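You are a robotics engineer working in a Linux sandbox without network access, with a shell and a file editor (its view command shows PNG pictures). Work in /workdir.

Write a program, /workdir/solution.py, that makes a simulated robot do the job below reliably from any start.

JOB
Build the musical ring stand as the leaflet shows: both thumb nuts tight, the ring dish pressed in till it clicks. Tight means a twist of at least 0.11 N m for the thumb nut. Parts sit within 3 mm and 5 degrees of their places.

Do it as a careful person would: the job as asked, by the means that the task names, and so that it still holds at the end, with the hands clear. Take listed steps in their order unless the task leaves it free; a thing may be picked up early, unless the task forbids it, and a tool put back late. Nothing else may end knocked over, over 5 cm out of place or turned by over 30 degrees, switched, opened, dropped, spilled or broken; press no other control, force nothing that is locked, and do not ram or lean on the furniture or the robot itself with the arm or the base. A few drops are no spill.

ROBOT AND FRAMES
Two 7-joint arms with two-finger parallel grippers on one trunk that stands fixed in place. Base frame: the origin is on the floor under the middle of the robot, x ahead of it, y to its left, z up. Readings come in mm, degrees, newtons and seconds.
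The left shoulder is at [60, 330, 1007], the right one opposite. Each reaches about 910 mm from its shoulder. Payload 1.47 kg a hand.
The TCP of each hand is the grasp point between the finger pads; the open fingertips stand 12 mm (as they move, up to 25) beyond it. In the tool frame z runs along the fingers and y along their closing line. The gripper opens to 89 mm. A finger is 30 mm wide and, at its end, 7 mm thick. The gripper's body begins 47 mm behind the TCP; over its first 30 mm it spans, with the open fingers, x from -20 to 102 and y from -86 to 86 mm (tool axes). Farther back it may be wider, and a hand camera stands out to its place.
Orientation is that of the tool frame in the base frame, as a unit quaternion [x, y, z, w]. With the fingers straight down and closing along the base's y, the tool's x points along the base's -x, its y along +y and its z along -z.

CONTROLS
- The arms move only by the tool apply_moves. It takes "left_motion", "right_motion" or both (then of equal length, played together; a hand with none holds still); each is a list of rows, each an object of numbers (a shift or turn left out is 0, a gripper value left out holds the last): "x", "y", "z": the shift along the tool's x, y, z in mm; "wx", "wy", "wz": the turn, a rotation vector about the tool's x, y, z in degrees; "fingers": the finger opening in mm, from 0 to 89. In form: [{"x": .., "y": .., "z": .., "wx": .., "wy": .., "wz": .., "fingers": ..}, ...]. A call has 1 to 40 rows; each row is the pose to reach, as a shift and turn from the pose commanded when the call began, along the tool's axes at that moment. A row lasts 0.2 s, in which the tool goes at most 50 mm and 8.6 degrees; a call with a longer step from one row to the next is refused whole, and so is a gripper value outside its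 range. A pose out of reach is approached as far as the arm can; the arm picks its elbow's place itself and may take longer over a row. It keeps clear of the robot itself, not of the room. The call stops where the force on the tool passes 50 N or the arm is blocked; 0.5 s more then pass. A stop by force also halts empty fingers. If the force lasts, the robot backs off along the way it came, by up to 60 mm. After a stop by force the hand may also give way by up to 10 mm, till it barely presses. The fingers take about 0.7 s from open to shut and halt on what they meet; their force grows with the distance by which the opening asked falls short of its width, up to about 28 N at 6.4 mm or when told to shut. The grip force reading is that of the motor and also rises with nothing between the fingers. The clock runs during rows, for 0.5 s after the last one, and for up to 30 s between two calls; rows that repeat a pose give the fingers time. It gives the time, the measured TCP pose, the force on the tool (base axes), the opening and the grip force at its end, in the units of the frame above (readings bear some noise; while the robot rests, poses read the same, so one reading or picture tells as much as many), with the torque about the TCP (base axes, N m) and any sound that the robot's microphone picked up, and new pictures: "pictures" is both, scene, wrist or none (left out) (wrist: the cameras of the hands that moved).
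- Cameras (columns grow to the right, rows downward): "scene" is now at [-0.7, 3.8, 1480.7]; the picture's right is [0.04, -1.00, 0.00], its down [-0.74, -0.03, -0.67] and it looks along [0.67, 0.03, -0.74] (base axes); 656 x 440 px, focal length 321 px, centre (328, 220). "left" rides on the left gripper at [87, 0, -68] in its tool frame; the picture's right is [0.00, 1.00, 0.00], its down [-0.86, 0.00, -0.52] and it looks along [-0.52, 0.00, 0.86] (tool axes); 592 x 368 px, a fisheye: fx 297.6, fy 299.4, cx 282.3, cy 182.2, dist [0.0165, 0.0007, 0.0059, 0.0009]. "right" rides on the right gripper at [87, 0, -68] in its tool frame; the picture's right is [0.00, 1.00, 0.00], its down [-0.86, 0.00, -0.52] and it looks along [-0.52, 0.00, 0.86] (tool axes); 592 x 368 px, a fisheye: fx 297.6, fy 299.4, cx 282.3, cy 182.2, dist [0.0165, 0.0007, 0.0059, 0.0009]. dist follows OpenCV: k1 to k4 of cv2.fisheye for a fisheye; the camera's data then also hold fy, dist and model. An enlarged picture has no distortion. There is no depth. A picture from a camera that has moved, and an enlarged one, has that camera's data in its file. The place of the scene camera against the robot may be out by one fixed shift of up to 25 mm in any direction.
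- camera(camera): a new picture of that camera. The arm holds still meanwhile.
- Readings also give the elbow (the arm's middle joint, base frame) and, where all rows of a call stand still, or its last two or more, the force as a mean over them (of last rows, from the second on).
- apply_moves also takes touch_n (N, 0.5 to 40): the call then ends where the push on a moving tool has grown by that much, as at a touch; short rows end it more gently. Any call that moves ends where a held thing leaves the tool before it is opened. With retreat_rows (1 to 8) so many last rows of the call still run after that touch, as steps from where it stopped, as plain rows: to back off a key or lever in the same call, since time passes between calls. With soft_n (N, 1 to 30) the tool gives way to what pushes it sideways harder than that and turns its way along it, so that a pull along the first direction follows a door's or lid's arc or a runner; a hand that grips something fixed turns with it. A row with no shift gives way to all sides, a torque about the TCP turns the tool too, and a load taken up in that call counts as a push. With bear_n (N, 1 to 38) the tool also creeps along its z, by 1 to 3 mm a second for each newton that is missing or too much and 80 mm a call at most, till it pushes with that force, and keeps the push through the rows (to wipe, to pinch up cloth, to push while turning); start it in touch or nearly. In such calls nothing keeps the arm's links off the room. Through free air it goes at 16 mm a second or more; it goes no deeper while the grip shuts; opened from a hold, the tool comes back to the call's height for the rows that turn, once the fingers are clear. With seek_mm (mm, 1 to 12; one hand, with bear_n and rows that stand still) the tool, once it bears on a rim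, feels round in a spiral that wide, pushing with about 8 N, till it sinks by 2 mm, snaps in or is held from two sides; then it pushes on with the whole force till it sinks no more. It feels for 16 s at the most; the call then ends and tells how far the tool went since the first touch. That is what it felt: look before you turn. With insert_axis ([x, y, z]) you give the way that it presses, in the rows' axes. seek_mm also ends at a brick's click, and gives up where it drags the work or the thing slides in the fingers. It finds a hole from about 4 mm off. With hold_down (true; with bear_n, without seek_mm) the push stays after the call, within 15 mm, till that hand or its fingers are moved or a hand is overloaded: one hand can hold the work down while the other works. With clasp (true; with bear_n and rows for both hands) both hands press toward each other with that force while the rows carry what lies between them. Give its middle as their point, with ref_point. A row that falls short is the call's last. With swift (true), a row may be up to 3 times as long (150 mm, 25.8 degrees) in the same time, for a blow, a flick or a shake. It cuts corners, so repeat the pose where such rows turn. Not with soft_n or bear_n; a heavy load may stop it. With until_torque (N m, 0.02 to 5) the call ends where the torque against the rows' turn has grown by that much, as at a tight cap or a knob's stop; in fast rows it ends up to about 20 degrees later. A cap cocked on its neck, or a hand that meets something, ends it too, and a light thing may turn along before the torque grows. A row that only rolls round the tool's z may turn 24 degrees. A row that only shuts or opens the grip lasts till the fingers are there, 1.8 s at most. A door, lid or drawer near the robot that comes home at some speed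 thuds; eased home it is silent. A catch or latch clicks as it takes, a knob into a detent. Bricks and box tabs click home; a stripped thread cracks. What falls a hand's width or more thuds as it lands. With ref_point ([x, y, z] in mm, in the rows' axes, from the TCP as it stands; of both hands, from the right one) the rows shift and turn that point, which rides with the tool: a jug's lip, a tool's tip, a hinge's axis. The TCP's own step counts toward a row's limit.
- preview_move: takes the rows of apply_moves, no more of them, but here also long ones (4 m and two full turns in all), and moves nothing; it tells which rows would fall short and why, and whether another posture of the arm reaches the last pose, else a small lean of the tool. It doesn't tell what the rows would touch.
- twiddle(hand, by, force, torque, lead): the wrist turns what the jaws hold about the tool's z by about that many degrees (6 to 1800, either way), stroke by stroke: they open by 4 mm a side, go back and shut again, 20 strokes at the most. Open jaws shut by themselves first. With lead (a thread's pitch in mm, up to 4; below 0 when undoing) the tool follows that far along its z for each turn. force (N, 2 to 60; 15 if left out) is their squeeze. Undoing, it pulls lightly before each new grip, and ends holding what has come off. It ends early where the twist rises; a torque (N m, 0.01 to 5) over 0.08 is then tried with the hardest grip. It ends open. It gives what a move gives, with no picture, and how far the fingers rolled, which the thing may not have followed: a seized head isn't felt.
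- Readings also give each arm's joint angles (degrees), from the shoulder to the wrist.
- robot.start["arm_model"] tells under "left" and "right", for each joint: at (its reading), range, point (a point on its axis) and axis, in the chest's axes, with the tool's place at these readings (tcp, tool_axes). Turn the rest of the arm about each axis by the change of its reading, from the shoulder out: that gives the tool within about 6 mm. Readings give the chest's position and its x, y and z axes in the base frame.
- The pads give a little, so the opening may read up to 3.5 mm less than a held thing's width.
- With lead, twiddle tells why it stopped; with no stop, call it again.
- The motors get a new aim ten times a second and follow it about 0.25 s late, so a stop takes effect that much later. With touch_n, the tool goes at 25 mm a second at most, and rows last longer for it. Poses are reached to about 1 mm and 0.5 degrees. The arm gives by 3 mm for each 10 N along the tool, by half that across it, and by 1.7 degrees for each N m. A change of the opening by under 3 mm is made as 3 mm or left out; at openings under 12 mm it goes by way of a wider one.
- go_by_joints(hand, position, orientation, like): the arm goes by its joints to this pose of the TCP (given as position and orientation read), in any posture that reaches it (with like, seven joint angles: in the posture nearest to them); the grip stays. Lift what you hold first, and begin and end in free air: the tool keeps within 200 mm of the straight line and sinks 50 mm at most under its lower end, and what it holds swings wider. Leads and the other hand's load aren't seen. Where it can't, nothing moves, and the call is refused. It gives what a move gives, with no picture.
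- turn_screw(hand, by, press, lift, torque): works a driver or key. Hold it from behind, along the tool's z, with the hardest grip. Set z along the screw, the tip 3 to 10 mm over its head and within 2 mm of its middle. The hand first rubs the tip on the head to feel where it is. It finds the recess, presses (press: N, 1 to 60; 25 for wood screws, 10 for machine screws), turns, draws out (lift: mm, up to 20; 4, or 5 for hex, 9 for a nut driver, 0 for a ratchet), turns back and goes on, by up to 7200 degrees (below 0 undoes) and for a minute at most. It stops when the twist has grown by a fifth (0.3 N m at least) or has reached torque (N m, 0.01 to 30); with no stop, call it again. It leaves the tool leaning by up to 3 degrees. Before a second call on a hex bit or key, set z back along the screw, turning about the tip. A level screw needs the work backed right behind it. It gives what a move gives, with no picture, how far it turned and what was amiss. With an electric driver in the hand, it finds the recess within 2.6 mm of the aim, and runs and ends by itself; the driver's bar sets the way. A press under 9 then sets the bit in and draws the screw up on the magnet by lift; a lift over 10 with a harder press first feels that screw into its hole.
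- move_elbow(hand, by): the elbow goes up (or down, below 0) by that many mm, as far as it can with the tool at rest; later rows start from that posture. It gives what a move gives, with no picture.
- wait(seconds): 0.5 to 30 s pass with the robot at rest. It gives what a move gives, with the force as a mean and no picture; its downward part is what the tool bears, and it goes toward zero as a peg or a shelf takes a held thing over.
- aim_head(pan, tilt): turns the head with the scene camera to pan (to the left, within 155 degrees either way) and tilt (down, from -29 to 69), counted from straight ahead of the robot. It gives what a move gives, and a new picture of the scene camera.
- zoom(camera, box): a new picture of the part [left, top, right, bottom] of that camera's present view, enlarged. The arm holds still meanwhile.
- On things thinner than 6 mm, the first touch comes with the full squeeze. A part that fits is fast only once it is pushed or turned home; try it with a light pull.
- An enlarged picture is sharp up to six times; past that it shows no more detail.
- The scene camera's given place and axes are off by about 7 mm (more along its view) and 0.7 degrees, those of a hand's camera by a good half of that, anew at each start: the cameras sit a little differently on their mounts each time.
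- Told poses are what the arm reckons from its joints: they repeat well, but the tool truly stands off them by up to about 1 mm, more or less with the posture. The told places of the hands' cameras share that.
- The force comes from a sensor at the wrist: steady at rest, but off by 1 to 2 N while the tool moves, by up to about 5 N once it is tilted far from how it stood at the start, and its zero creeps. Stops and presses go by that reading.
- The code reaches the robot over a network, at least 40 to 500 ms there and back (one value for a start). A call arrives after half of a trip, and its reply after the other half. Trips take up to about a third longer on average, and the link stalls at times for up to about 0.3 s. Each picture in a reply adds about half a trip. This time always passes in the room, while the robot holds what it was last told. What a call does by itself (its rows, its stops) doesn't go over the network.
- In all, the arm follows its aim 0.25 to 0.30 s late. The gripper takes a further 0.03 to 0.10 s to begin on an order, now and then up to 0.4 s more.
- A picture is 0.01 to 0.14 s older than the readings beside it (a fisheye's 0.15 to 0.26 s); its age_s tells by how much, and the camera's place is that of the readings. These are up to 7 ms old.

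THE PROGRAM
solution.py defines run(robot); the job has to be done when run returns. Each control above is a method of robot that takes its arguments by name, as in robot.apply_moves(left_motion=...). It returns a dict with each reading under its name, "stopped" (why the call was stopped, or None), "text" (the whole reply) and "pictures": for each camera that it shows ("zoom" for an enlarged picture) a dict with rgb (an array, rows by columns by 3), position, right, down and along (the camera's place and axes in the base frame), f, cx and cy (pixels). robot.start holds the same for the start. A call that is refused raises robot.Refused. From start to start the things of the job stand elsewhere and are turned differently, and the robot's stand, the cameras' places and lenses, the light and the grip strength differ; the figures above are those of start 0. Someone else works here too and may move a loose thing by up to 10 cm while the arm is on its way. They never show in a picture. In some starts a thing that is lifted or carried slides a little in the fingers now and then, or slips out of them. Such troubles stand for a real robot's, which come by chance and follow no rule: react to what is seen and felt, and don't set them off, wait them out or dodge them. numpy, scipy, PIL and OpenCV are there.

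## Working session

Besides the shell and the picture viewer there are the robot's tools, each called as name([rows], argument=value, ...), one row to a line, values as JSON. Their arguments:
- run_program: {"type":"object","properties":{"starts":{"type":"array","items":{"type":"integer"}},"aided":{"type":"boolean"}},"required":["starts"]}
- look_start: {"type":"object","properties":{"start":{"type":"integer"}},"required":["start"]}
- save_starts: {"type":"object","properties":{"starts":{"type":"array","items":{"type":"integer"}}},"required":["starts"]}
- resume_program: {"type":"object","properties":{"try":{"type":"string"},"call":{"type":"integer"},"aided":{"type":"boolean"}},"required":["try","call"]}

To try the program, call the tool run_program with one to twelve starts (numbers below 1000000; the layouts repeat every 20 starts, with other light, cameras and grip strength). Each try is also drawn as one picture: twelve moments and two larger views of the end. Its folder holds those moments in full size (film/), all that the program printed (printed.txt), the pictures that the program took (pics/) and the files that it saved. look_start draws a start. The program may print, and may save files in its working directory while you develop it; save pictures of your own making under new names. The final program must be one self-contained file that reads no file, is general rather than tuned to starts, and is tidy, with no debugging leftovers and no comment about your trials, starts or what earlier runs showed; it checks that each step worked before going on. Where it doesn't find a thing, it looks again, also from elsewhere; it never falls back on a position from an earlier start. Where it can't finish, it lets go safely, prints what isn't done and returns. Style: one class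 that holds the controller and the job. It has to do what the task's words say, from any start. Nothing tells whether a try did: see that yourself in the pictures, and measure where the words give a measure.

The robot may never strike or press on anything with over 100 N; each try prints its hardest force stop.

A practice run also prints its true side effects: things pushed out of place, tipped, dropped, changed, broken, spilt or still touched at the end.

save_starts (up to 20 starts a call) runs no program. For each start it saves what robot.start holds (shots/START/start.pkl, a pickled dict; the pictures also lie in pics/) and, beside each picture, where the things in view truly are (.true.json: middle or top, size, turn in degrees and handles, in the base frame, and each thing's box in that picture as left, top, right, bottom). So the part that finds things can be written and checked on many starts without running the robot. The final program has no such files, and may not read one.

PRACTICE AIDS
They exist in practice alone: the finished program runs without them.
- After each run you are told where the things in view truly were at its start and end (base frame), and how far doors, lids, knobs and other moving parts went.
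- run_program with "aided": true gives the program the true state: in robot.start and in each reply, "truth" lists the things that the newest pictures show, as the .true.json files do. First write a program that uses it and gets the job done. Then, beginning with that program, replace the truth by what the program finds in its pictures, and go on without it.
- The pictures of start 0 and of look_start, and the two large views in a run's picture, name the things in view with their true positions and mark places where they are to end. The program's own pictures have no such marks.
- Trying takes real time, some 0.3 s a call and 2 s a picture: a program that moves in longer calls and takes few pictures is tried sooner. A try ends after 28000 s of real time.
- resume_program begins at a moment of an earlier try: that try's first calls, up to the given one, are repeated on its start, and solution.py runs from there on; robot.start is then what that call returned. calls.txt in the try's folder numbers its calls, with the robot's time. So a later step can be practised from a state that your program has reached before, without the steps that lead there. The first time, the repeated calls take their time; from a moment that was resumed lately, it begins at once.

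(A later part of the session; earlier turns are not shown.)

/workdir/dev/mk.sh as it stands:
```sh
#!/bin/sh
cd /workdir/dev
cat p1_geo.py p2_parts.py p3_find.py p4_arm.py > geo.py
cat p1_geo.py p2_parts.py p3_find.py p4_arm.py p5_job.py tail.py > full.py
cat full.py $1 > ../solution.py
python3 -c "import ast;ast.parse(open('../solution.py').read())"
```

```bash
cd /workdir; sed -n 430,846p dev/p5_job.py
```

```text
        if not self.refine("plinth", far):
            self.lose("plinth", "is not where it was")
        from_far = self.loose["plinth"]
        from_near, share = locate(stand, from_far, [self.screened(near, "plinth")], (2, 2, 0.5, 0, 0, 0.4), from_far)
        if share < 0.5 or self.held and name == "cover":
            return near["tool"], [self.screened(far, name)]
        self.loose["plinth"] = from_near
        far["camera"] = from_near @ inv(from_far) @ far["camera"]
        return near["tool"], [self.screened(view, name) for view in (near, far)]

    def gauge_held(self, tool, views):
        """Measures how the held part sits in the fingers. Tells whether the views show it."""
        kind, pose = model(self.held["name"]), tool @ self.held["pose"]
        across, axes = 0.7 if views[0]["hand"] == self.held["hand"] else 1.9, pose @ self.held["contact"]
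        found, share = locate(kind, pose, views, (3, across, 3, 1, 4, 1.9), axes)
        if share < 0.6:
            wider = locate(kind, pose, views, (5, across, 5, 1, 10, 1.9), axes)
            found, share = wider if wider[1] > share + 0.1 else (found, share)
        if share > 0.4:
            self.held["pose"] = inv(tool) @ found
        return share > 0.4

    # Planning

    def height_map(self, *apart, foreign=True):
        """How high things stand over each cell of the table, leaving out some parts and the one in the hand."""
        heights = self.surroundings.copy() if foreign else np.full(MAP_SIZE, TABLE, np.float32)
        solids = [apply(pose, corners) for name, pose in self.parts().items() for corners in model(name)["solids"]
                  if name not in apart and not (self.held and self.held["name"] == name)]
        layer = np.zeros_like(heights)
        for corners in sorted(solids, key=lambda corners: corners[:, 2].max()):
            cv2.fillConvexPoly(layer, cv2.convexHull(np.int32(np.c_[cells(corners)][:, ::-1])), corners[:, 2].max())
        return np.maximum(heights, layer)

    def rate(self, name, poses, grasps, rise=0.0):
        """The cost of each grasp of a part at each of the poses, for each hand; infinite where it can't be done."""
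        heights = self.height_map(name)
        fine, coarse = widened(heights, 3), widened(heights, 7)
        tools = poses[:, None] @ np.array([grasp["pose"] for grasp in grasps])
        room = np.full(tools.shape[:2], -1.0)
        for k, grasp in enumerate(grasps):
            opening = min(89, round(grasp["width"]) + GAPE)
            shape, closed = hand_shape(opening), backed(tools[:, k], fingertip(opening) - fingertip(grasp["width"]))
            free = closed[:, 2, 2] < -0.1
            free[free] = headroom(fine, closed[free], shape["fine"]) > 1
            room[free, k] = np.minimum(*(headroom(coarse, backed(tools[free, k], back), shape["coarse"]) for back in (0, 30))) - 4
        costs = np.full((*room.shape, len(HANDS)), np.inf)
        for k, hand in enumerate(HANDS):
            arm, chosen = self.arms[hand], tools[room > 0]
            joints, strain = solve(arm, chosen)
            strain = np.maximum(strain, solve(arm, raised(chosen, rise) if rise else hovering(chosen), joints)[1])
            strain[arm_headroom(heights, arm, joints) < 0] = np.inf
            across = np.maximum(0, -HANDS[hand] * chosen[:, 1, 3]) / 300
            like_other_view = np.maximum(0, -HANDS[hand] * chosen[:, 1, 0] - 0.5) * 2 * (rise > 0)
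            costs[room > 0, k] = strain + across + like_other_view + 2 / (room[room > 0] + 3)
        return costs + np.array([grasp["cost"] for grasp in grasps])[:, None] / 2

    def free_places(self, name, reserved=None):
        """Resting poses for a part, spread over the free parts of the table."""
        kind, heights = model(name), self.height_map(name)
        if reserved is not None:
            cv2.fillConvexPoly(heights, cv2.convexHull(np.int32(np.c_[cells(reserved)][:, ::-1])), TABLE + 40)
        x, y = MAP_CORNER[:, None, None] + CELL * np.indices(MAP_SIZE)
        heights[(x < self.table_corner[0] + 20) | (y < self.table_corner[1] + 20)] = TABLE + 300
        merit = np.minimum(CELL * ndimage.distance_transform_edt(heights <= TABLE), 80)
        merit = np.where((merit > 22) & (x < 720), merit - np.hypot(x - 520, y) / 10, -np.inf)
        poses = []
        for _ in range(12):
            best = np.unravel_index(merit.argmax(), MAP_SIZE)
            if np.isfinite(merit[best]):
                poses += [flat(x[best], y[best], 0, yaw) @ rest for rest, _ in kind["rests"][:3] for yaw in ROUND]
                merit[np.hypot(x - x[best], y - y[best]) < 60] = -np.inf
        poses = np.array(poses).reshape(-1, 4, 4)
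        return poses[headroom(widened(heights, 10), poses, surface(kind)) > -0.5]

    def route(self, name, *wishes):
        """Like cheapest_way; where the usual grasps won't do, it adds the best makeshift ones."""
        grasps = self.grasps[kind_of(name)]
        plan = self.cheapest_way(name, grasps, *wishes)
        if plan is None:
            others, points = makeshift_grasps(kind_of(name)), surface(model(name))
            costs = self.rate(name, self.loose[name][None], others)[0].min(axis=1)
            usable = [others[k] for k in np.argsort(costs) if np.isfinite(costs[k]) and encloses(others[k], points)]
            plan = self.cheapest_way(name, grasps + usable[:60], *wishes) if usable else None
        return plan

    def cheapest_way(self, name, grasps, goals, penalties, rise, final, reserved):
        """The first transfer (hand, grasp, pose, whether that is a goal) on the cheapest way to one of the goals."""
        start = self.rate(name, self.loose[name][None], grasps)[0]
        poses, costs = goals, self.rate(name, goals, grasps, rise) + np.reshape(penalties, (-1, 1, 1))
        if final:
            costs[:, [not grasp["final"] for grasp in grasps]] = np.inf
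        if (start + costs).min() > 3.5 and name != "plinth":
            places = self.free_places(name, reserved)
            rates, between = self.rate(name, places, grasps), np.full((len(places), 1, 1), np.inf)
            for _ in range(3):
                onward = np.concatenate([costs, rates + between]).min(axis=0)
                between = 2.5 + (rates + onward).min(axis=(1, 2), keepdims=True, initial=np.inf)
            poses, costs = np.concatenate([goals, places]), np.concatenate([costs, rates + between])
        best = np.unravel_index((start + costs).argmin(), costs.shape)
        if not np.isfinite((start + costs)[best]):
            return None
        return list(HANDS)[best[2]], grasps[best[1]], poses[best[0]], best[0] < len(goals)

    # Handling

    def take(self, name, hand, grasp):
        """Picks a part up. Tells False if a close look shows it so far off that the plan no longer holds."""
        self.park(other_hand(hand))
        planned = self.loose[name]
        self.travel(hand, hovering(planned @ grasp["pose"]), fingers=min(89, grasp["width"] + GAPE))
        self.look(hand, name)
        shift, swing = gap_between(planned, self.loose[name])
        if shift > 8 or swing > 8:
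            return False
        tool = raised(self.loose[name] @ grasp["pose"], -grasp["dive"])
        self.follow(hand, [backed(tool, 45), backed(tool, 32)], hold=1)
        self.follow(hand, [backed(tool, 4)], step=5, touch_n=5)
        if gap_between(self.aim[hand], tool)[0] < 6:
            self.follow(hand, [tool], step=2, hold=1, touch_n=4)
        reached = gap_between(self.aim[hand], tool)[0] < 2.5
        if reached:
            self.grip(hand, 0)
        if not (reached and 0.5 * grasp["width"] < self.state[hand + "_opening"] + 1 < grasp["width"] + 4):
            grasp["cost"] += 1
            self.let_go(hand, grasp["width"])
            self.lose(name, "did not come between the fingers")
        origin = self.loose.pop(name)
        self.held = {"name": name, "hand": hand, "width": grasp["width"], "pose": inv(tool) @ origin,
                     "contact": grasp["contact"], "origin": origin, "grasp": grasp}
        self.follow(hand, [raised(self.aim[hand], 22)], step=7)
        return True

    def let_go(self, hand, width):
        self.held = None
        self.grip(hand, width + GAPE)
        clear = raised(backed(self.aim[hand], 30), 6)
        self.follow(hand, [clear], step=10)
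        self.follow(hand, [raised(backed(clear, 15), 50)], hold=2)

    def lower(self, hand, goal, force=4.0):
        """Lowers the tool till it touches, at most a little past the goal. Gives how far above the goal it ends."""
        if self.aim[hand][2, 3] < goal[2, 3] + 4 or self.follow(hand, [raised(goal, 3)], step=4, touch_n=force):
            self.follow(hand, [raised(goal, -2.5)], step=1.2, hold=1, touch_n=force)
        return self.tool(hand)[2, 3] - goal[2, 3]

    def set_down(self, pose, outcome=None):
        """Puts the held part down in a pose, from which it may settle into another."""
        hand, name, width = (self.held[key] for key in ("hand", "name", "width"))
        self.travel(hand, raised(pose @ inv(self.held["pose"]), 18))
        view = self.picture(hand, apply(self.parts()[name], model(name)["corners"]), 12, 80)
        self.gauge_held(view["tool"], [self.screened(view, name)])
        goal = pose @ inv(self.held["pose"])
        self.follow(hand, [raised(goal, 14)], step=10, hold=1)
        self.lower(hand, goal, 3)
        self.loose[name] = pose if outcome is None else outcome
        self.let_go(hand, width)
        self.look(hand, name)

    def put_back(self):
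        if self.held:
            self.set_down(self.held["origin"])

    def bring(self, name, goals, penalties=0.0, rise=0.0, final=True, reserved=None):
        """Gets a part into a hand that can take it to one of the goals, by way of the table if need be."""
        if self.held and self.held["name"] == name and self.held["grasp"]["final"] >= final:
            costs = self.rate(name, goals, [self.held["grasp"]], rise)[:, 0, list(HANDS).index(self.held["hand"])]
            if np.isfinite(costs).any():
                return goals[costs.argmin()]
        self.put_back()
        if name not in self.loose:
            raise RuntimeError(f"the {name} is not to be seen")
        for _ in range(8):
            plan = self.route(name, goals, penalties, rise, final, reserved)
            if plan is None:
                if reserved is None and self.make_room(name):
                    continue
                break
            hand, grasp, pose, arrives = plan
            if self.take(name, hand, grasp):
                if arrives:
                    return pose
                self.set_down(pose)
        raise RuntimeError(f"found no way to handle the {name}")

    def put_aside(self, name, reserved):
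        """Moves a part to a free place outside the reserved outline."""
        places = self.free_places(name, reserved)
        self.set_down(self.bring(name, places, 2.5 * (places[:, 2, 2] < 0.9), final=False, reserved=reserved))

    def topple(self, name):
        """Lays a nut that stands on its head on its side, by letting it go on its rim, tilted past its balance."""
        places, rim = self.free_places(name), frame((10.4, 0, 27))
        lying = places[np.abs(places[:, 2, 2]) < 0.5]
        tilted = raised(lying @ rim @ frame(rotation=turn(Y, 37)) @ inv(rim), -2.4)
        pose = self.bring(name, tilted, final=False)
        self.set_down(pose, lying[norm(tilted - pose, axis=(1, 2)).argmin()])

    def make_room(self, name):
        """Moves the nearest small part away from one that is hemmed in. Tells whether there was one."""
        middles = {other: apply(pose, model(other)["middle"]) for other, pose in self.loose.items()}
        reserved = ring(130, TABLE, *middles[name][:2])
        for distance, other in sorted((norm(middles[other] - middles[name]), other) for other in SMALL if other in middles):
            if 0 < distance < 125 and self.route(other, self.free_places(other, reserved), 0, 0, False, reserved):
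                self.put_aside(other, reserved)
                return True
        return False

    # The job

    def reach_to(self, poses):
        """How far poses lie from the farther shoulder."""
        return np.max([norm(poses[..., :2, 3] - arm["point"][0][:2], axis=-1) for arm in self.arms.values()], axis=0)

    def place_plinth(self):
        """Brings the plinth to where both arms can work on it, after clearing small parts from there."""
        self.put_back()
        now = self.loose["plinth"]
        small = [name for name in SMALL if name in self.loose]
        goals = np.array([flat(x, y, TABLE, heading(now) + yaw) for yaw in range(-90, 90, 15)
                          for x in range(400, 700, 12) for y in range(-150, 151, 12)])
        points = np.vstack([box(-75, 75, -60, 60, 0, 0), grid(100, 6)[(np.abs(grid(100, 6)) <= (75, 60, 0)).all(axis=1)]])
        outlines = goals[:, None, :2, 3] + points[:8, :2] @ goals[:, :2, :2].transpose(0, 2, 1)
        fixed = self.height_map("plinth", *small)
        goals = goals[(outlines > self.table_corner + 12).all(axis=(1, 2)) & (headroom(widened(fixed, 14), goals, points) > -1)]
        blocking = {name: headroom(widened(self.height_map(*(set(self.loose) - {name})), 36), goals, points) < -1
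                    for name in small}
        costs = (np.maximum(self.reach_to(goals), 585) + 0.03 * norm(goals[:, :2, 3] - now[:2, 3], axis=1)
                 + 8 * (1 - goals[:, :3, 0] @ now[:3, 0]) + sum(blocked * (5 if "nut" in name else 25) for name, blocked in blocking.items())
                 + 12 * (headroom(widened(fixed, 35), goals, points) < -1))
        if self.reach_to(now) < max(620, costs.min(initial=np.inf)) and is_resting(model("plinth"), now):
            return
        best = costs.argmin()
        reserved = apply(goals[best], box(-100, 100, -85, 85, 0, 0))
        for name in small:
            if blocking[name][best]:
                self.put_aside(name, reserved)
        self.set_down(self.bring("plinth", goals[best][None], rise=60))

    def open_seats(self, name):
        """The places in the plinth's frame where a part may still go, in each of its turns."""
        seats, yaws, _ = SEATS[kind_of(name)]
        taken = [pose[:2, 3] for other, pose in self.seated.items() if kind_of(other) == kind_of(name)]
        return np.array([seat @ flat(0, 0, 0, yaw) for seat in seats for yaw in yaws
                         if all(norm(seat[:2, 3] - spot) > 10 for spot in taken)])

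    def tool_at(self, seat):
        """The pose of the tool that puts the held part on a seat."""
        return self.loose["plinth"] @ seat @ inv(self.held["pose"])

    def line_up(self, seat, height):
        """Brings the held part to a height straight over its seat, going by both hands' cameras."""
        hand = self.held["hand"]
        for _ in range(4):
            if not self.gauge_held(*self.stereo(hand, self.held["name"])):
                raise RuntimeError(f"the {self.held['name']} does not sit in the fingers as it should")
            goal = raised(self.tool_at(seat), height)
            shift, swing = gap_between(self.aim[hand], goal)
            level = raised(goal, max(0, self.aim[hand][2, 3] - goal[2, 3]))
            self.follow(hand, [level, level, goal], step=25, hold=2)
            if shift < 2 and swing < 1.5:
                return
        raise RuntimeError(f"the {self.held['name']} does not come to rest over its place")

    def build_in(self, name):
        """Puts a part in its place, makes it fast if it is a nut or the dish, and checks how it sits."""
        if name in self.seated:
            for hand in HANDS:
                self.park(hand)
        else:
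            self.seated[name], self.worker = self.put_in(name), self.held["hand"]
            self.let_go(self.worker, self.held["width"])
        if name not in self.fast and kind_of(name) in ("nut", "dish"):
            (self.press_home if name == "dish" else self.screw_down)(self.worker, name)
            self.fast.add(name)
            self.let_go(self.worker, 21)
        self.inspect(self.worker, name)

    def put_in(self, name):
        """Takes a part to a seat and lowers it into that, a little to the side after each landing on a rim."""
        if kind_of(name) == "nut" and name in self.loose and self.loose[name][2, 2] < -0.7:
            self.topple(name)
        entry, plinth = SEATS[kind_of(name)][2], self.loose["plinth"]
        seat = inv(plinth) @ self.bring(name, plinth @ self.open_seats(name), rise=entry + 25)
        hand = self.held["hand"]
        self.park(other_hand(hand))
        self.travel(hand, raised(self.tool_at(seat), self.looks_of("plinth")["corners"][:, 2].max() + 12 - seat[2, 3]))
        for x, y in ((0, 0), (0, 0), (1, 1), (-1, -1), (1, -1), (-1, 1)):
            self.line_up(seat @ flat(x, y, 0), entry + 4)
            goal = self.tool_at(seat @ flat(x, y, 0))
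            if self.lower(hand, goal, 8) < np.clip(entry / 2, 2.3, 6):
                return seat
            self.follow(hand, [raised(self.aim[hand], goal[2, 3] + entry + 4 - self.aim[hand][2, 3])], step=10, hold=2)
        raise RuntimeError(f"the {name} does not go in")

    def over(self, hand, name, height, opening):
        """The pose of an upright tool, turned as it is now, with its fingertips at a height of a part's axis."""
        return frame(apply(self.parts()[name], (height + fingertip(opening)) * Z), downward(heading(self.aim[hand]) + 180))

    def press_home(self, hand, name):
        """Presses on the dish at both sides of its cone, a little harder each time, till it clicks."""
        self.park(hand)
        self.travel(hand, self.over(hand, name, 135, 27), fingers=27)
        self.inspect(hand, name)
        self.follow(hand, [self.over(hand, name, 128, 27)], hold=2)
        idle = self.state[hand + "_ft_force"][2]
        if self.lower(hand, self.over(hand, name, 79, 27), 5) > 5:
            raise RuntimeError("the fingers do not get down to the dish")
        for _ in range(14):
            self.follow(hand, [raised(self.aim[hand], -2)], hold=1)
            if any(sound in str(self.state["heard"]) for sound in ("snap", "click")):
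                return self.follow(hand, [self.over(hand, name, 100, 27)], step=6)
            if self.state[hand + "_ft_force"][2] - idle > 34:
                break
        raise RuntimeError("the dish does not click")

    def regrip_nut(self, hand, name):
        """Opens the fingers, winds the wrist back, measures the nut and takes it again. Gives the idle twist."""
        arm = self.arms[hand]
        self.grip(hand, 21 + GAPE)
        self.roll(hand, -135 - self.state[hand + "_joint angles"][6] * (arm["axis"][6] @ arm["tool"][:3, 2]))
        view = self.look(hand, "plinth", 8)
        pose, share = fit(model(name), self.parts()[name], [self.screened(view, name)], (0, 0, 2, 0, 0, 0), 2)
        if share < 0.3:
            self.lose(name, "is not on its stud")
        self.seated[name] = inv(self.loose["plinth"]) @ pose
        self.follow(hand, [self.over(hand, name, 19, 21)], step=10, hold=3)
        idle = self.state[hand + "_ft_torque"][2]
        self.grip(hand, 0)
        return idle

    def screw_down(self, hand, name):
        """Runs a nut down its stud and tightens it, pressing all the while so that the plinth can't turn along."""
        self.travel(hand, self.over(hand, name, 40, 21), fingers=21 + GAPE)
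        for _ in range(24):
            self.regrip_nut(hand, name)
            self.follow(hand, [raised(self.aim[hand], -1.7)])
            if not self.roll(hand, 270, 15, until_torque=0.09) and self.seated[name][2, 3] < PLINTH_TOP + EAR + 1.6:
                if self.tighten(hand, self.regrip_nut(hand, name)):
                    return
        raise RuntimeError(f"the {name} does not get tight")

    def tighten(self, hand, idle):
        """Turns the gripped nut by small steps. Tells whether it took the twist that makes it tight."""
        self.follow(hand, [raised(self.aim[hand], -2.3)], hold=1)
        peak = 0.0
        for _ in range(30):
            self.roll(hand, 2)
            now = self.state[hand + "_ft_torque"][2] - idle
            peak = max(peak, now)
            if now >= TWIST or now < peak - 0.03 > 0.1:
                return True
        return False

    def inspect(self, hand, name):
        """Checks that a part sits in its place."""
        views = self.stereo(hand, name)[1]
        seat = self.parts()[name]
        pose, share = fit(model(name), seat, views, (2, 2, 3, 2, 2, 2), 3)
        shift, swing = gap_between(seat, pose)
        if share < 0.4 or shift > 2.8 or swing > 4.5:
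            self.lose(name, "does not sit in its place")

    def get_ready(self):
        """Turns the hands so that their fingers show against the table, and calibrates the cameras."""
        for hand in ("right", "left"):
            self.swing_to(hand, camera_over(600, 220 * HANDS[hand], 420, 50))
        for hand, side in HANDS.items():
            for x, y in ((600, 220), (650, 300), (560, 150), (650, 150)):
                self.follow(hand, [camera_over(x, y * side, 420, 50)], hold=2)
                if self.calibrate(hand):
                    break
            else:
                raise RuntimeError(f"the {hand} camera does not show its fingers")

    def lift_hands(self):
        """Raises both hands clear of the work, with nothing in them but a part that was picked up."""
        for hand in HANDS:
            if not self.holds(hand) and self.state[hand + "_opening"] < 89 - GAPE:
                self.grip(hand, self.state[hand + "_opening"] + GAPE)
            self.follow(hand, [raised(self.aim[hand], max(0, TABLE + 200 - self.aim[hand][2, 3]))], step=20)

    def persist(self, step, *arguments):
        """Does a step. After a mishap it looks over the table anew, each time from elsewhere, and tries again."""
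        for attempt in range(ATTEMPTS):
            try:
                if attempt:
                    self.lift_hands()
                if attempt % 2 == 0:
                    self.put_back()
                if not self.held and (attempt or not self.loose):
                    self.survey(turn(Z, 140 * attempt) @ X * 40 * min(attempt, 1))
                return step(*arguments)
            except self.mishaps as mishap:
                print(f"Trouble: {mishap}.")
        raise RuntimeError("too many mishaps")

    def stand_clear(self):
        """Puts down what is still held and takes both hands away."""
        for step in (self.lift_hands, self.put_back, *(functools.partial(self.park, hand) for hand in HANDS)):
            try:
                step()
            except self.mishaps as mishap:
                print(f"Trouble: {mishap}.")

    def build(self):
        remaining = list(ORDER)
        try:
            self.get_ready()
            self.persist(self.place_plinth)
            while remaining:
                self.persist(self.build_in, remaining[0])
                remaining.pop(0)
            print("The ring stand is built: both nuts are tight and the dish has clicked in.")
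        except self.mishaps as mishap:
            print(f"Giving up: {mishap}. Not done: {', '.join(remaining)}.")
        self.stand_clear()
```

```bash
cd /workdir; cat dev/tail.py dev/x1.py dev/x3.py dev/hunts.py dev/off.py dev/ed.py
```

```text
# ---- development only ----
import pickle, os, time, traceback, sys
np.set_printoptions(precision=2, suppress=True, linewidth=170)
_fit, _locate = fit, locate
LAST = {}
_print = print
def print(*a, **k):
    e = sys.exc_info()[1]
    if e is not None and type(e) is not RuntimeError:
        with open('log.txt', 'a') as f: f.write(traceback.format_exc())
        a += (type(e).__name__,)
    with open('log.txt', 'a') as f: _print(*a, **k, file=f)
    if not k and 'on purpose' not in str(a): _print(f"[{LAST.get('n')}]", *[str(x).replace('Trouble: the ', '')[:150] for x in a])
def fit(shape, pose, views, spread, reach=4.0, axes=None):
    out = _fit(shape, pose, views, spread, reach, axes)
    LAST['fit'] = (shape, out[0], views, out[1], pose)
    return out
def locate(shape, pose, views, spread, axes):
    out = _locate(shape, pose, views, spread, axes)
    LAST['fit'] = (shape, out[0], views, out[1], pose)
    return out
_recognise = recognise
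def recognise(kind, views, spot, open_table):
    out = _recognise(kind, views, spot, open_table); LAST['rec'] = (views, out)
    return out
def things(t):
    if isinstance(t, dict): return [t] if 'centre' in t and 'name' in t else [x for v in t.values() for x in things(v)]
    return [x for v in t for x in things(v)] if isinstance(t, (list, tuple)) else []
class Dev(RingStandBuilder):
    n = 0; pics = 0; verbose = True
    def log(s, *a):
        with open('log.txt', 'a') as f: _print(f"[{s.n} {s.state['t']:.0f}s]", *a, file=f)
    def call(s, control, **kw):
        r = super().call(control, **kw); s.n += 1; LAST['n'] = s.n
        if control == 'zoom':
            s.raw = r['pictures']['zoom']['rgb']
        elif r.get('stopped') or control in ('twiddle',) or r.get('heard') or 'seek_mm' in kw:
            h = kw.get('hand') or ('left' if 'left_motion' in kw else 'right')
            extra = {k: (v[:70] if k == 'stopped' else v) for k, v in r.items() if not k.startswith(('left', 'right', 'chest', 'head', 'pictures', 'text', 'truth', 'stopped in')) and k != 't' and v is not None}
            if ('changed by as much' in str(r.get('stopped')) or 'torque grew' in str(r.get('stopped'))) and len(extra) == 1: return r
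            s.log(' ', control, h, str(extra)[:400], 'F', r.get(h + '_ft_force'), 'T', r.get(h + '_ft_torque'), 'w', r.get(h + '_opening'))
        return r
    def picture(s, *a):
        v = super().picture(*a); v['rgb'] = s.raw; v['n'] = s.n
        if not hasattr(s, 'offline'):
            d = {k: getattr(s, k) for k in ('aim', 'mounts', 'whites', 'loose', 'seated', 'held', 'table_corner', 'lost', 'fast', 'last_seen')}
            d['state'] = {k: x for k, x in s.state.items() if k.endswith(('opening', 'position', 'orientation', 'angles'))}
            with open('snaps.pkl', 'ab') as f: pickle.dump((s.n, a[0], d), f)
        return v
    def draw(s, tag, views, items):
        ims = []
        for v in views:
            im = np.ascontiguousarray(v['rgb'][:, :, ::-1])
            for name, pose in items:
                for u, w in visible_edges(s.looks_of(name), pose, s.screened(v, name))[1]:
                    cv2.circle(im, (int(u * 16), int(w * 16)), 10, (255, 255, 0), -1, cv2.LINE_AA, 4)
            ims.append(im)
        cv2.imwrite(f"o{s.n:04d}_{tag.replace(' ', '')}.jpg", np.hstack(ims), [cv2.IMWRITE_JPEG_QUALITY, 88])
    def stereo(s, hand, name):
        r = super().stereo(hand, name); s.views = r[1]; s.pshare = LAST['fit'][3]; s.pdiff = untwist(inv(LAST['fit'][4]) @ LAST['fit'][1])
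        return r
    def gauge_held(s, tool, views):
        before = s.held['pose']; name = s.held['name']; ok = super().gauge_held(tool, views)
        c = before @ s.held['contact']; mono = sys._getframe(1).f_code.co_name == 'set_down'
        s.log('  gauge', name, len(views), f"share {LAST['fit'][3]:.2f}", 'mono' if mono else f"plinth {s.pshare:.2f} {s.pdiff[[0, 1, 2, 5]]}", 'inhand', untwist(inv(c) @ s.held['pose'] @ s.held['contact']))
        s.draw('gauge' + name, views, ([] if mono else [('plinth', s.loose['plinth'])]) + [(name, tool @ s.held['pose'])])
        return ok
    def hunt(s, name, spot):
        t0 = time.process_time(); LAST.pop('rec', None); ok = super().hunt(name, spot)
        if 'rec' in LAST:
            views, (sure, pose) = LAST['rec']
            s.log('hunt', name, spot[:2].round(), ok, f'{sure:.2f}', apply(pose, model(name)['middle']).round(), pose[2, :3], 'seated' * (name in s.seated), f'{time.process_time() - t0:.0f}s')
            s.draw('hunt' + name, views, [(name, pose)])
            tru = [(t['name'], t['centre'], t.get('size')) for t in things(s.state.get('truth')) if norm(np.array(t['centre'][:2]) - spot[:2]) < 170 and name.rstrip(' 1234').split()[-1] in t['name']]
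            s.log('  truth', tru)
            pickle.dump(dict(name=name, spot=spot, calls=[v['n'] for v in views], pose=pose, sure=sure, truth=tru, surroundings=np.uint8(s.surroundings > TABLE)), open(f'h{s.n:04d}.pkl', 'wb'))
        return ok
    def detect(s, name, views):
        ok = super().detect(name, views)
        if not ok or name not in LOOSE: s.log('  detect', name, ok, s.loose[name][:3, 3] if ok else '')
        return ok
    def inspect(s, hand, name):
        try: super().inspect(hand, name)
        finally:
            s.log('  inspect', name, f"{LAST['fit'][3]:.2f}", untwist(inv(LAST['fit'][4]) @ LAST['fit'][1]))
            s.draw('inspect' + name, s.views, [('plinth', s.loose['plinth']), (name, LAST['fit'][1])])
    def refine(s, name, view):
        before = s.loose[name]; ok = super().refine(name, view); s.rshare = LAST['fit'][3]
        if name != 'plinth' or not ok or sys._getframe(2).f_code.co_name in ('take', 'set_down'):
            s.log('  look', name, ok, f'{s.rshare:.2f}', np.array(gap_between(before, s.loose[name])))
            s.draw('look' + name, [view], [(name, s.loose[name])])
        return ok
    def route(s, name, *a, **k):
        t0 = time.time(); p = super().route(name, *a, **k)
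        if p is None: s.log('route', name, None)
        else:
            tl = lambda P: np.array([*P[:3, 3], np.degrees(np.arctan2(P[1, 0], P[0, 0])), np.degrees(np.arcsin(np.clip(P[2, 0], -1, 1)))]).round()
            s.log('route', name, p[0], 'pick', tl(s.loose[name] @ p[1]['pose']), 'place', tl(p[2] @ p[1]['pose']), 'w', p[1]['width'], p[3], f'{time.time() - t0:.1f}s')
        return p
    def build_in(s, name):
        super().build_in(name); s.save(name)
    def put_in(s, name):
        if name in ('cover', 'dish'): s.save('pre' + name)
        return super().put_in(name)
    def lower(s, hand, goal, force=4.0):
        d = super().lower(hand, goal, force); s.log('  lower', round(d, 1), s.state[hand + '_ft_force']); return d
    def grip(s, hand, opening):
        super().grip(hand, opening)
        if opening == 0 and sys._getframe(1).f_code.co_name == 'take': s.log('  grip', s.state[hand + '_opening'], s.state[hand + '_finger_force'], s.state[hand + '_ft_force'], untwist(inv(sys._getframe(1).f_locals['tool']) @ s.tool(hand))[:3])
    def swing_to(s, hand, pose):
        if s.loose: s.log('  swing', hand, s.state[hand + '_joint angles'], pose[:3, 3], getattr(s, 'last_short', None))
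        super().swing_to(hand, pose)
    def calibrate(s, hand):
        try: return super().calibrate(hand)
        finally: s.log('cal', hand, f"{LAST['fit'][3]:.2f}", untwist(inv(MOUNT) @ s.mounts[hand]))
    def regrip_nut(s, hand, name):
        r = super().regrip_nut(hand, name); print(f" z{s.seated[name][2, 3]:.1f}", end=''); return r
    def roll(s, hand, angle, *a, **k):
        r = super().roll(hand, angle, *a, **k)
        if angle == 2: print(f" T{s.state[hand + '_ft_torque'][2]:.2f}/F{s.state[hand + '_ft_force'][2]:.0f}", end='')
        return r
    def play(s, hand, steps, *a, **k):
        goal = s.aim[hand] @ twist(steps[-1]); ok = super().play(hand, steps, *a, **k)
        if not ok and not k: s.log('  short', hand, goal[:3, 3], s.tool(hand)[:3, 3], np.array(gap_between(goal, s.tool(hand))), s.state[hand + '_joint angles'], str(s.state['stopped'])[:150])
        return ok
    def overview(s, *a):
        v = super().overview(*a); s.views = (getattr(s, 'views', []) + [v])[-4:]; LAST['survey'] = s.views; return v
    def survey(s, offset):
        t0 = time.process_time(); super().survey(offset)
        s.draw('survey', LAST['survey'], list(s.parts().items()))
        s.log('survey', f'{time.process_time() - t0:.0f}s', s.missing(), s.table_corner, {n: p[:2, 3].round().tolist() for n, p in s.loose.items() if n in LOOSE})
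    KEEP = ('aim', 'lenses', 'mounts', 'whites', 'table_corner', 'surroundings', 'loose', 'seated', 'held', 'arms', 'n')
    def save(s, tag):
        d = {k: getattr(s, k) for k in s.__dict__ if k not in ('robot', 'views', 'raw', 'state', 'mishaps')}
        d['state'] = {k: v for k, v in s.state.items() if k != 'pictures'}
        pickle.dump(d, open(f"s{s.n:04d}_{tag.replace(' ', '')}.pkl", 'wb')); s.log('=== saved', tag)
    @classmethod
    def load(c, robot, path):
        s = c.__new__(c); s.__dict__.update(lost=set(), fast=set(), last_seen={}); s.__dict__.update(pickle.load(open(path, 'rb'))); s.robot = robot
        s.mishaps = (RuntimeError, ValueError, LookupError, robot.Refused); s.grasps = {kind: [dict(grasp) for grasp in grasps] for kind, grasps in GRASPS.items()}
        return s
def run(robot):
    Dev(robot).build()
ATTEMPTS = 5
class Dropper(Dev):
    def travel(s, hand, goal, fingers=None):
        if s.holds(hand) and s.held['name'] not in s.dropped and s.rng.random() < 0.8:
            held = s.held; s.dropped.add(held['name'])
            way = s.way_to(hand, goal, round(s.state[hand + '_opening'])); way = [way[0], *way, way[-1], goal]
            k = s.rng.integers(1, len(way) - 1)
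            s.follow(hand, way[:k]); s.held = None
            s.follow(hand, way[k:k + 3], fingers=min(89, held['width'] + 16)); s.held = held
            s.lose(held['name'], f'was dropped on purpose at {k}/{len(way)}')
        super().travel(hand, goal, fingers)
def run(robot):
    b = Dropper(robot); b.dropped = {'plinth'}; b.rng = np.random.default_rng(int(abs(robot.start['right_position'][1]) * 10))
    try: b.get_ready(); b.persist(b.place_plinth); b.save('plinth')
    except RuntimeError: return print('FAILED plinth')
    for n in ORDER:
        try: b.persist(b.build_in, n)
        except RuntimeError:
            print('FAILED', n)
            if 'pane' not in n: break
            PARTS.remove(n)
    b.stand_clear(); print('END')
import sys; sys.path.insert(0,'/workdir/dev')
from off import *
import builtins; P=builtins.print
def centre(name): c=model(name)['corners']; return (c.max(0)+c.min(0))/2
def err(h,pose):
    T=[np.array(t[1]) for t in h['truth'] if kind_of(h['name']).split()[0] in t[0] or 'pane' not in t[0]]
    T=[t for t,x in zip(T,h['truth'])] 
    return min([norm(apply(pose,centre(h['name']))-t) for t in T],default=-1)
def allhunts(pat):
    for f in sorted(glob.glob(f'/workdir/runs/{pat}/h0*.pkl')+glob.glob(f'/workdir/runs/{pat}/h1*.pkl')):
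        h=pickle.load(open(f,'rb')); h['run']=os.path.dirname(f); h['n']=int(f[-8:-4]); yield h
if __name__=='__main__':
    last=None
    for h in allhunts(sys.argv[1]):
        key=(h['run'],h['name'])
        if key!=last: P('\n'+h['run'][-7:].split('t')[-1],h['name'],end=': ')
        last=key; P(f"{h['n']}:{h['sure']:.2f}/{err(h,h['pose']):.0f}",end=' ')
"""offline replay of vision: b=load(run,n) ; v=view(b,run,n)"""
from full import *
import json,glob
from PIL import Image
from mont import mont
def pic(run,n):
    run=R(run); calls=[int(l.split()[0]) for l in open(run+'/calls.txt') if l.split()[-1]=='zoom']
    pics=sorted(glob.glob(run+'/pics/*_zoom.png'),key=lambda f:int(f.split('/')[-1].split('_')[0]))
    return pics[calls.index(n)-len(calls)]
class Fake:
    Refused=KeyError
    def __init__(s,run): s.run=run; s.queue=[]
    def zoom(s,camera,box):
        f=pic(s.run,s.queue.pop(0)); p=json.load(open(f[:-3]+'json')); p['rgb']=np.array(Image.open(f).convert('RGB'))
        return {'pictures':{'zoom':p}}
def snaps(run):
    out={}
    with open(run+'/snaps.pkl','rb') as f:
        while True:
            try: n,h,d=pickle.load(f); out[n]=(h,d)
            except EOFError: return out
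def R(run): return run if '/' in run else glob.glob(f'/workdir/runs/{run}*')[0]
def load(run,n,queue=()):
    run=R(run); saves=sorted(glob.glob(run+'/s0*.pkl')); early=[f for f in saves if int(f.split('/')[-1][1:5])<=n] or saves[:1]
    b=Dev.load(Fake(run),early[-1]); b.offline=True
    if os.path.exists(run+'/snaps.pkl'):
        d=snaps(run)[n][1]; st=d.pop('state'); b.__dict__.update(d); b.state.update(st)
    b.robot.queue=list(queue) or [n]; b.n=n-1
    os.makedirs('/tmp/off',exist_ok=True); os.chdir('/tmp/off')
    return b
def view(run,n):
    b=load(run,n); h=snaps(R(run))[n][0]
    return b,b.picture(h,ring(10,TABLE,600,0),0)
class F:
    def __init__(s,p): s.p='/workdir/dev/'+p; s.s=open(s.p).read()
    def rep(s,a,b,n=1):
        assert a in s.s, 'MISSING: '+a
        s.s=s.s.replace(a,b) if n==0 else s.s.replace(a,b,n); return s
    def between(s,a,b,new):
        i=s.s.index(a); j=s.s.index(b,i); s.s=s.s[:i]+new+s.s[j:]; return s
    def save(s): open(s.p,'w').write(s.s)
```

```bash
cd /workdir; sh dev/mk.sh x1.py
```

```text
(no output)
```

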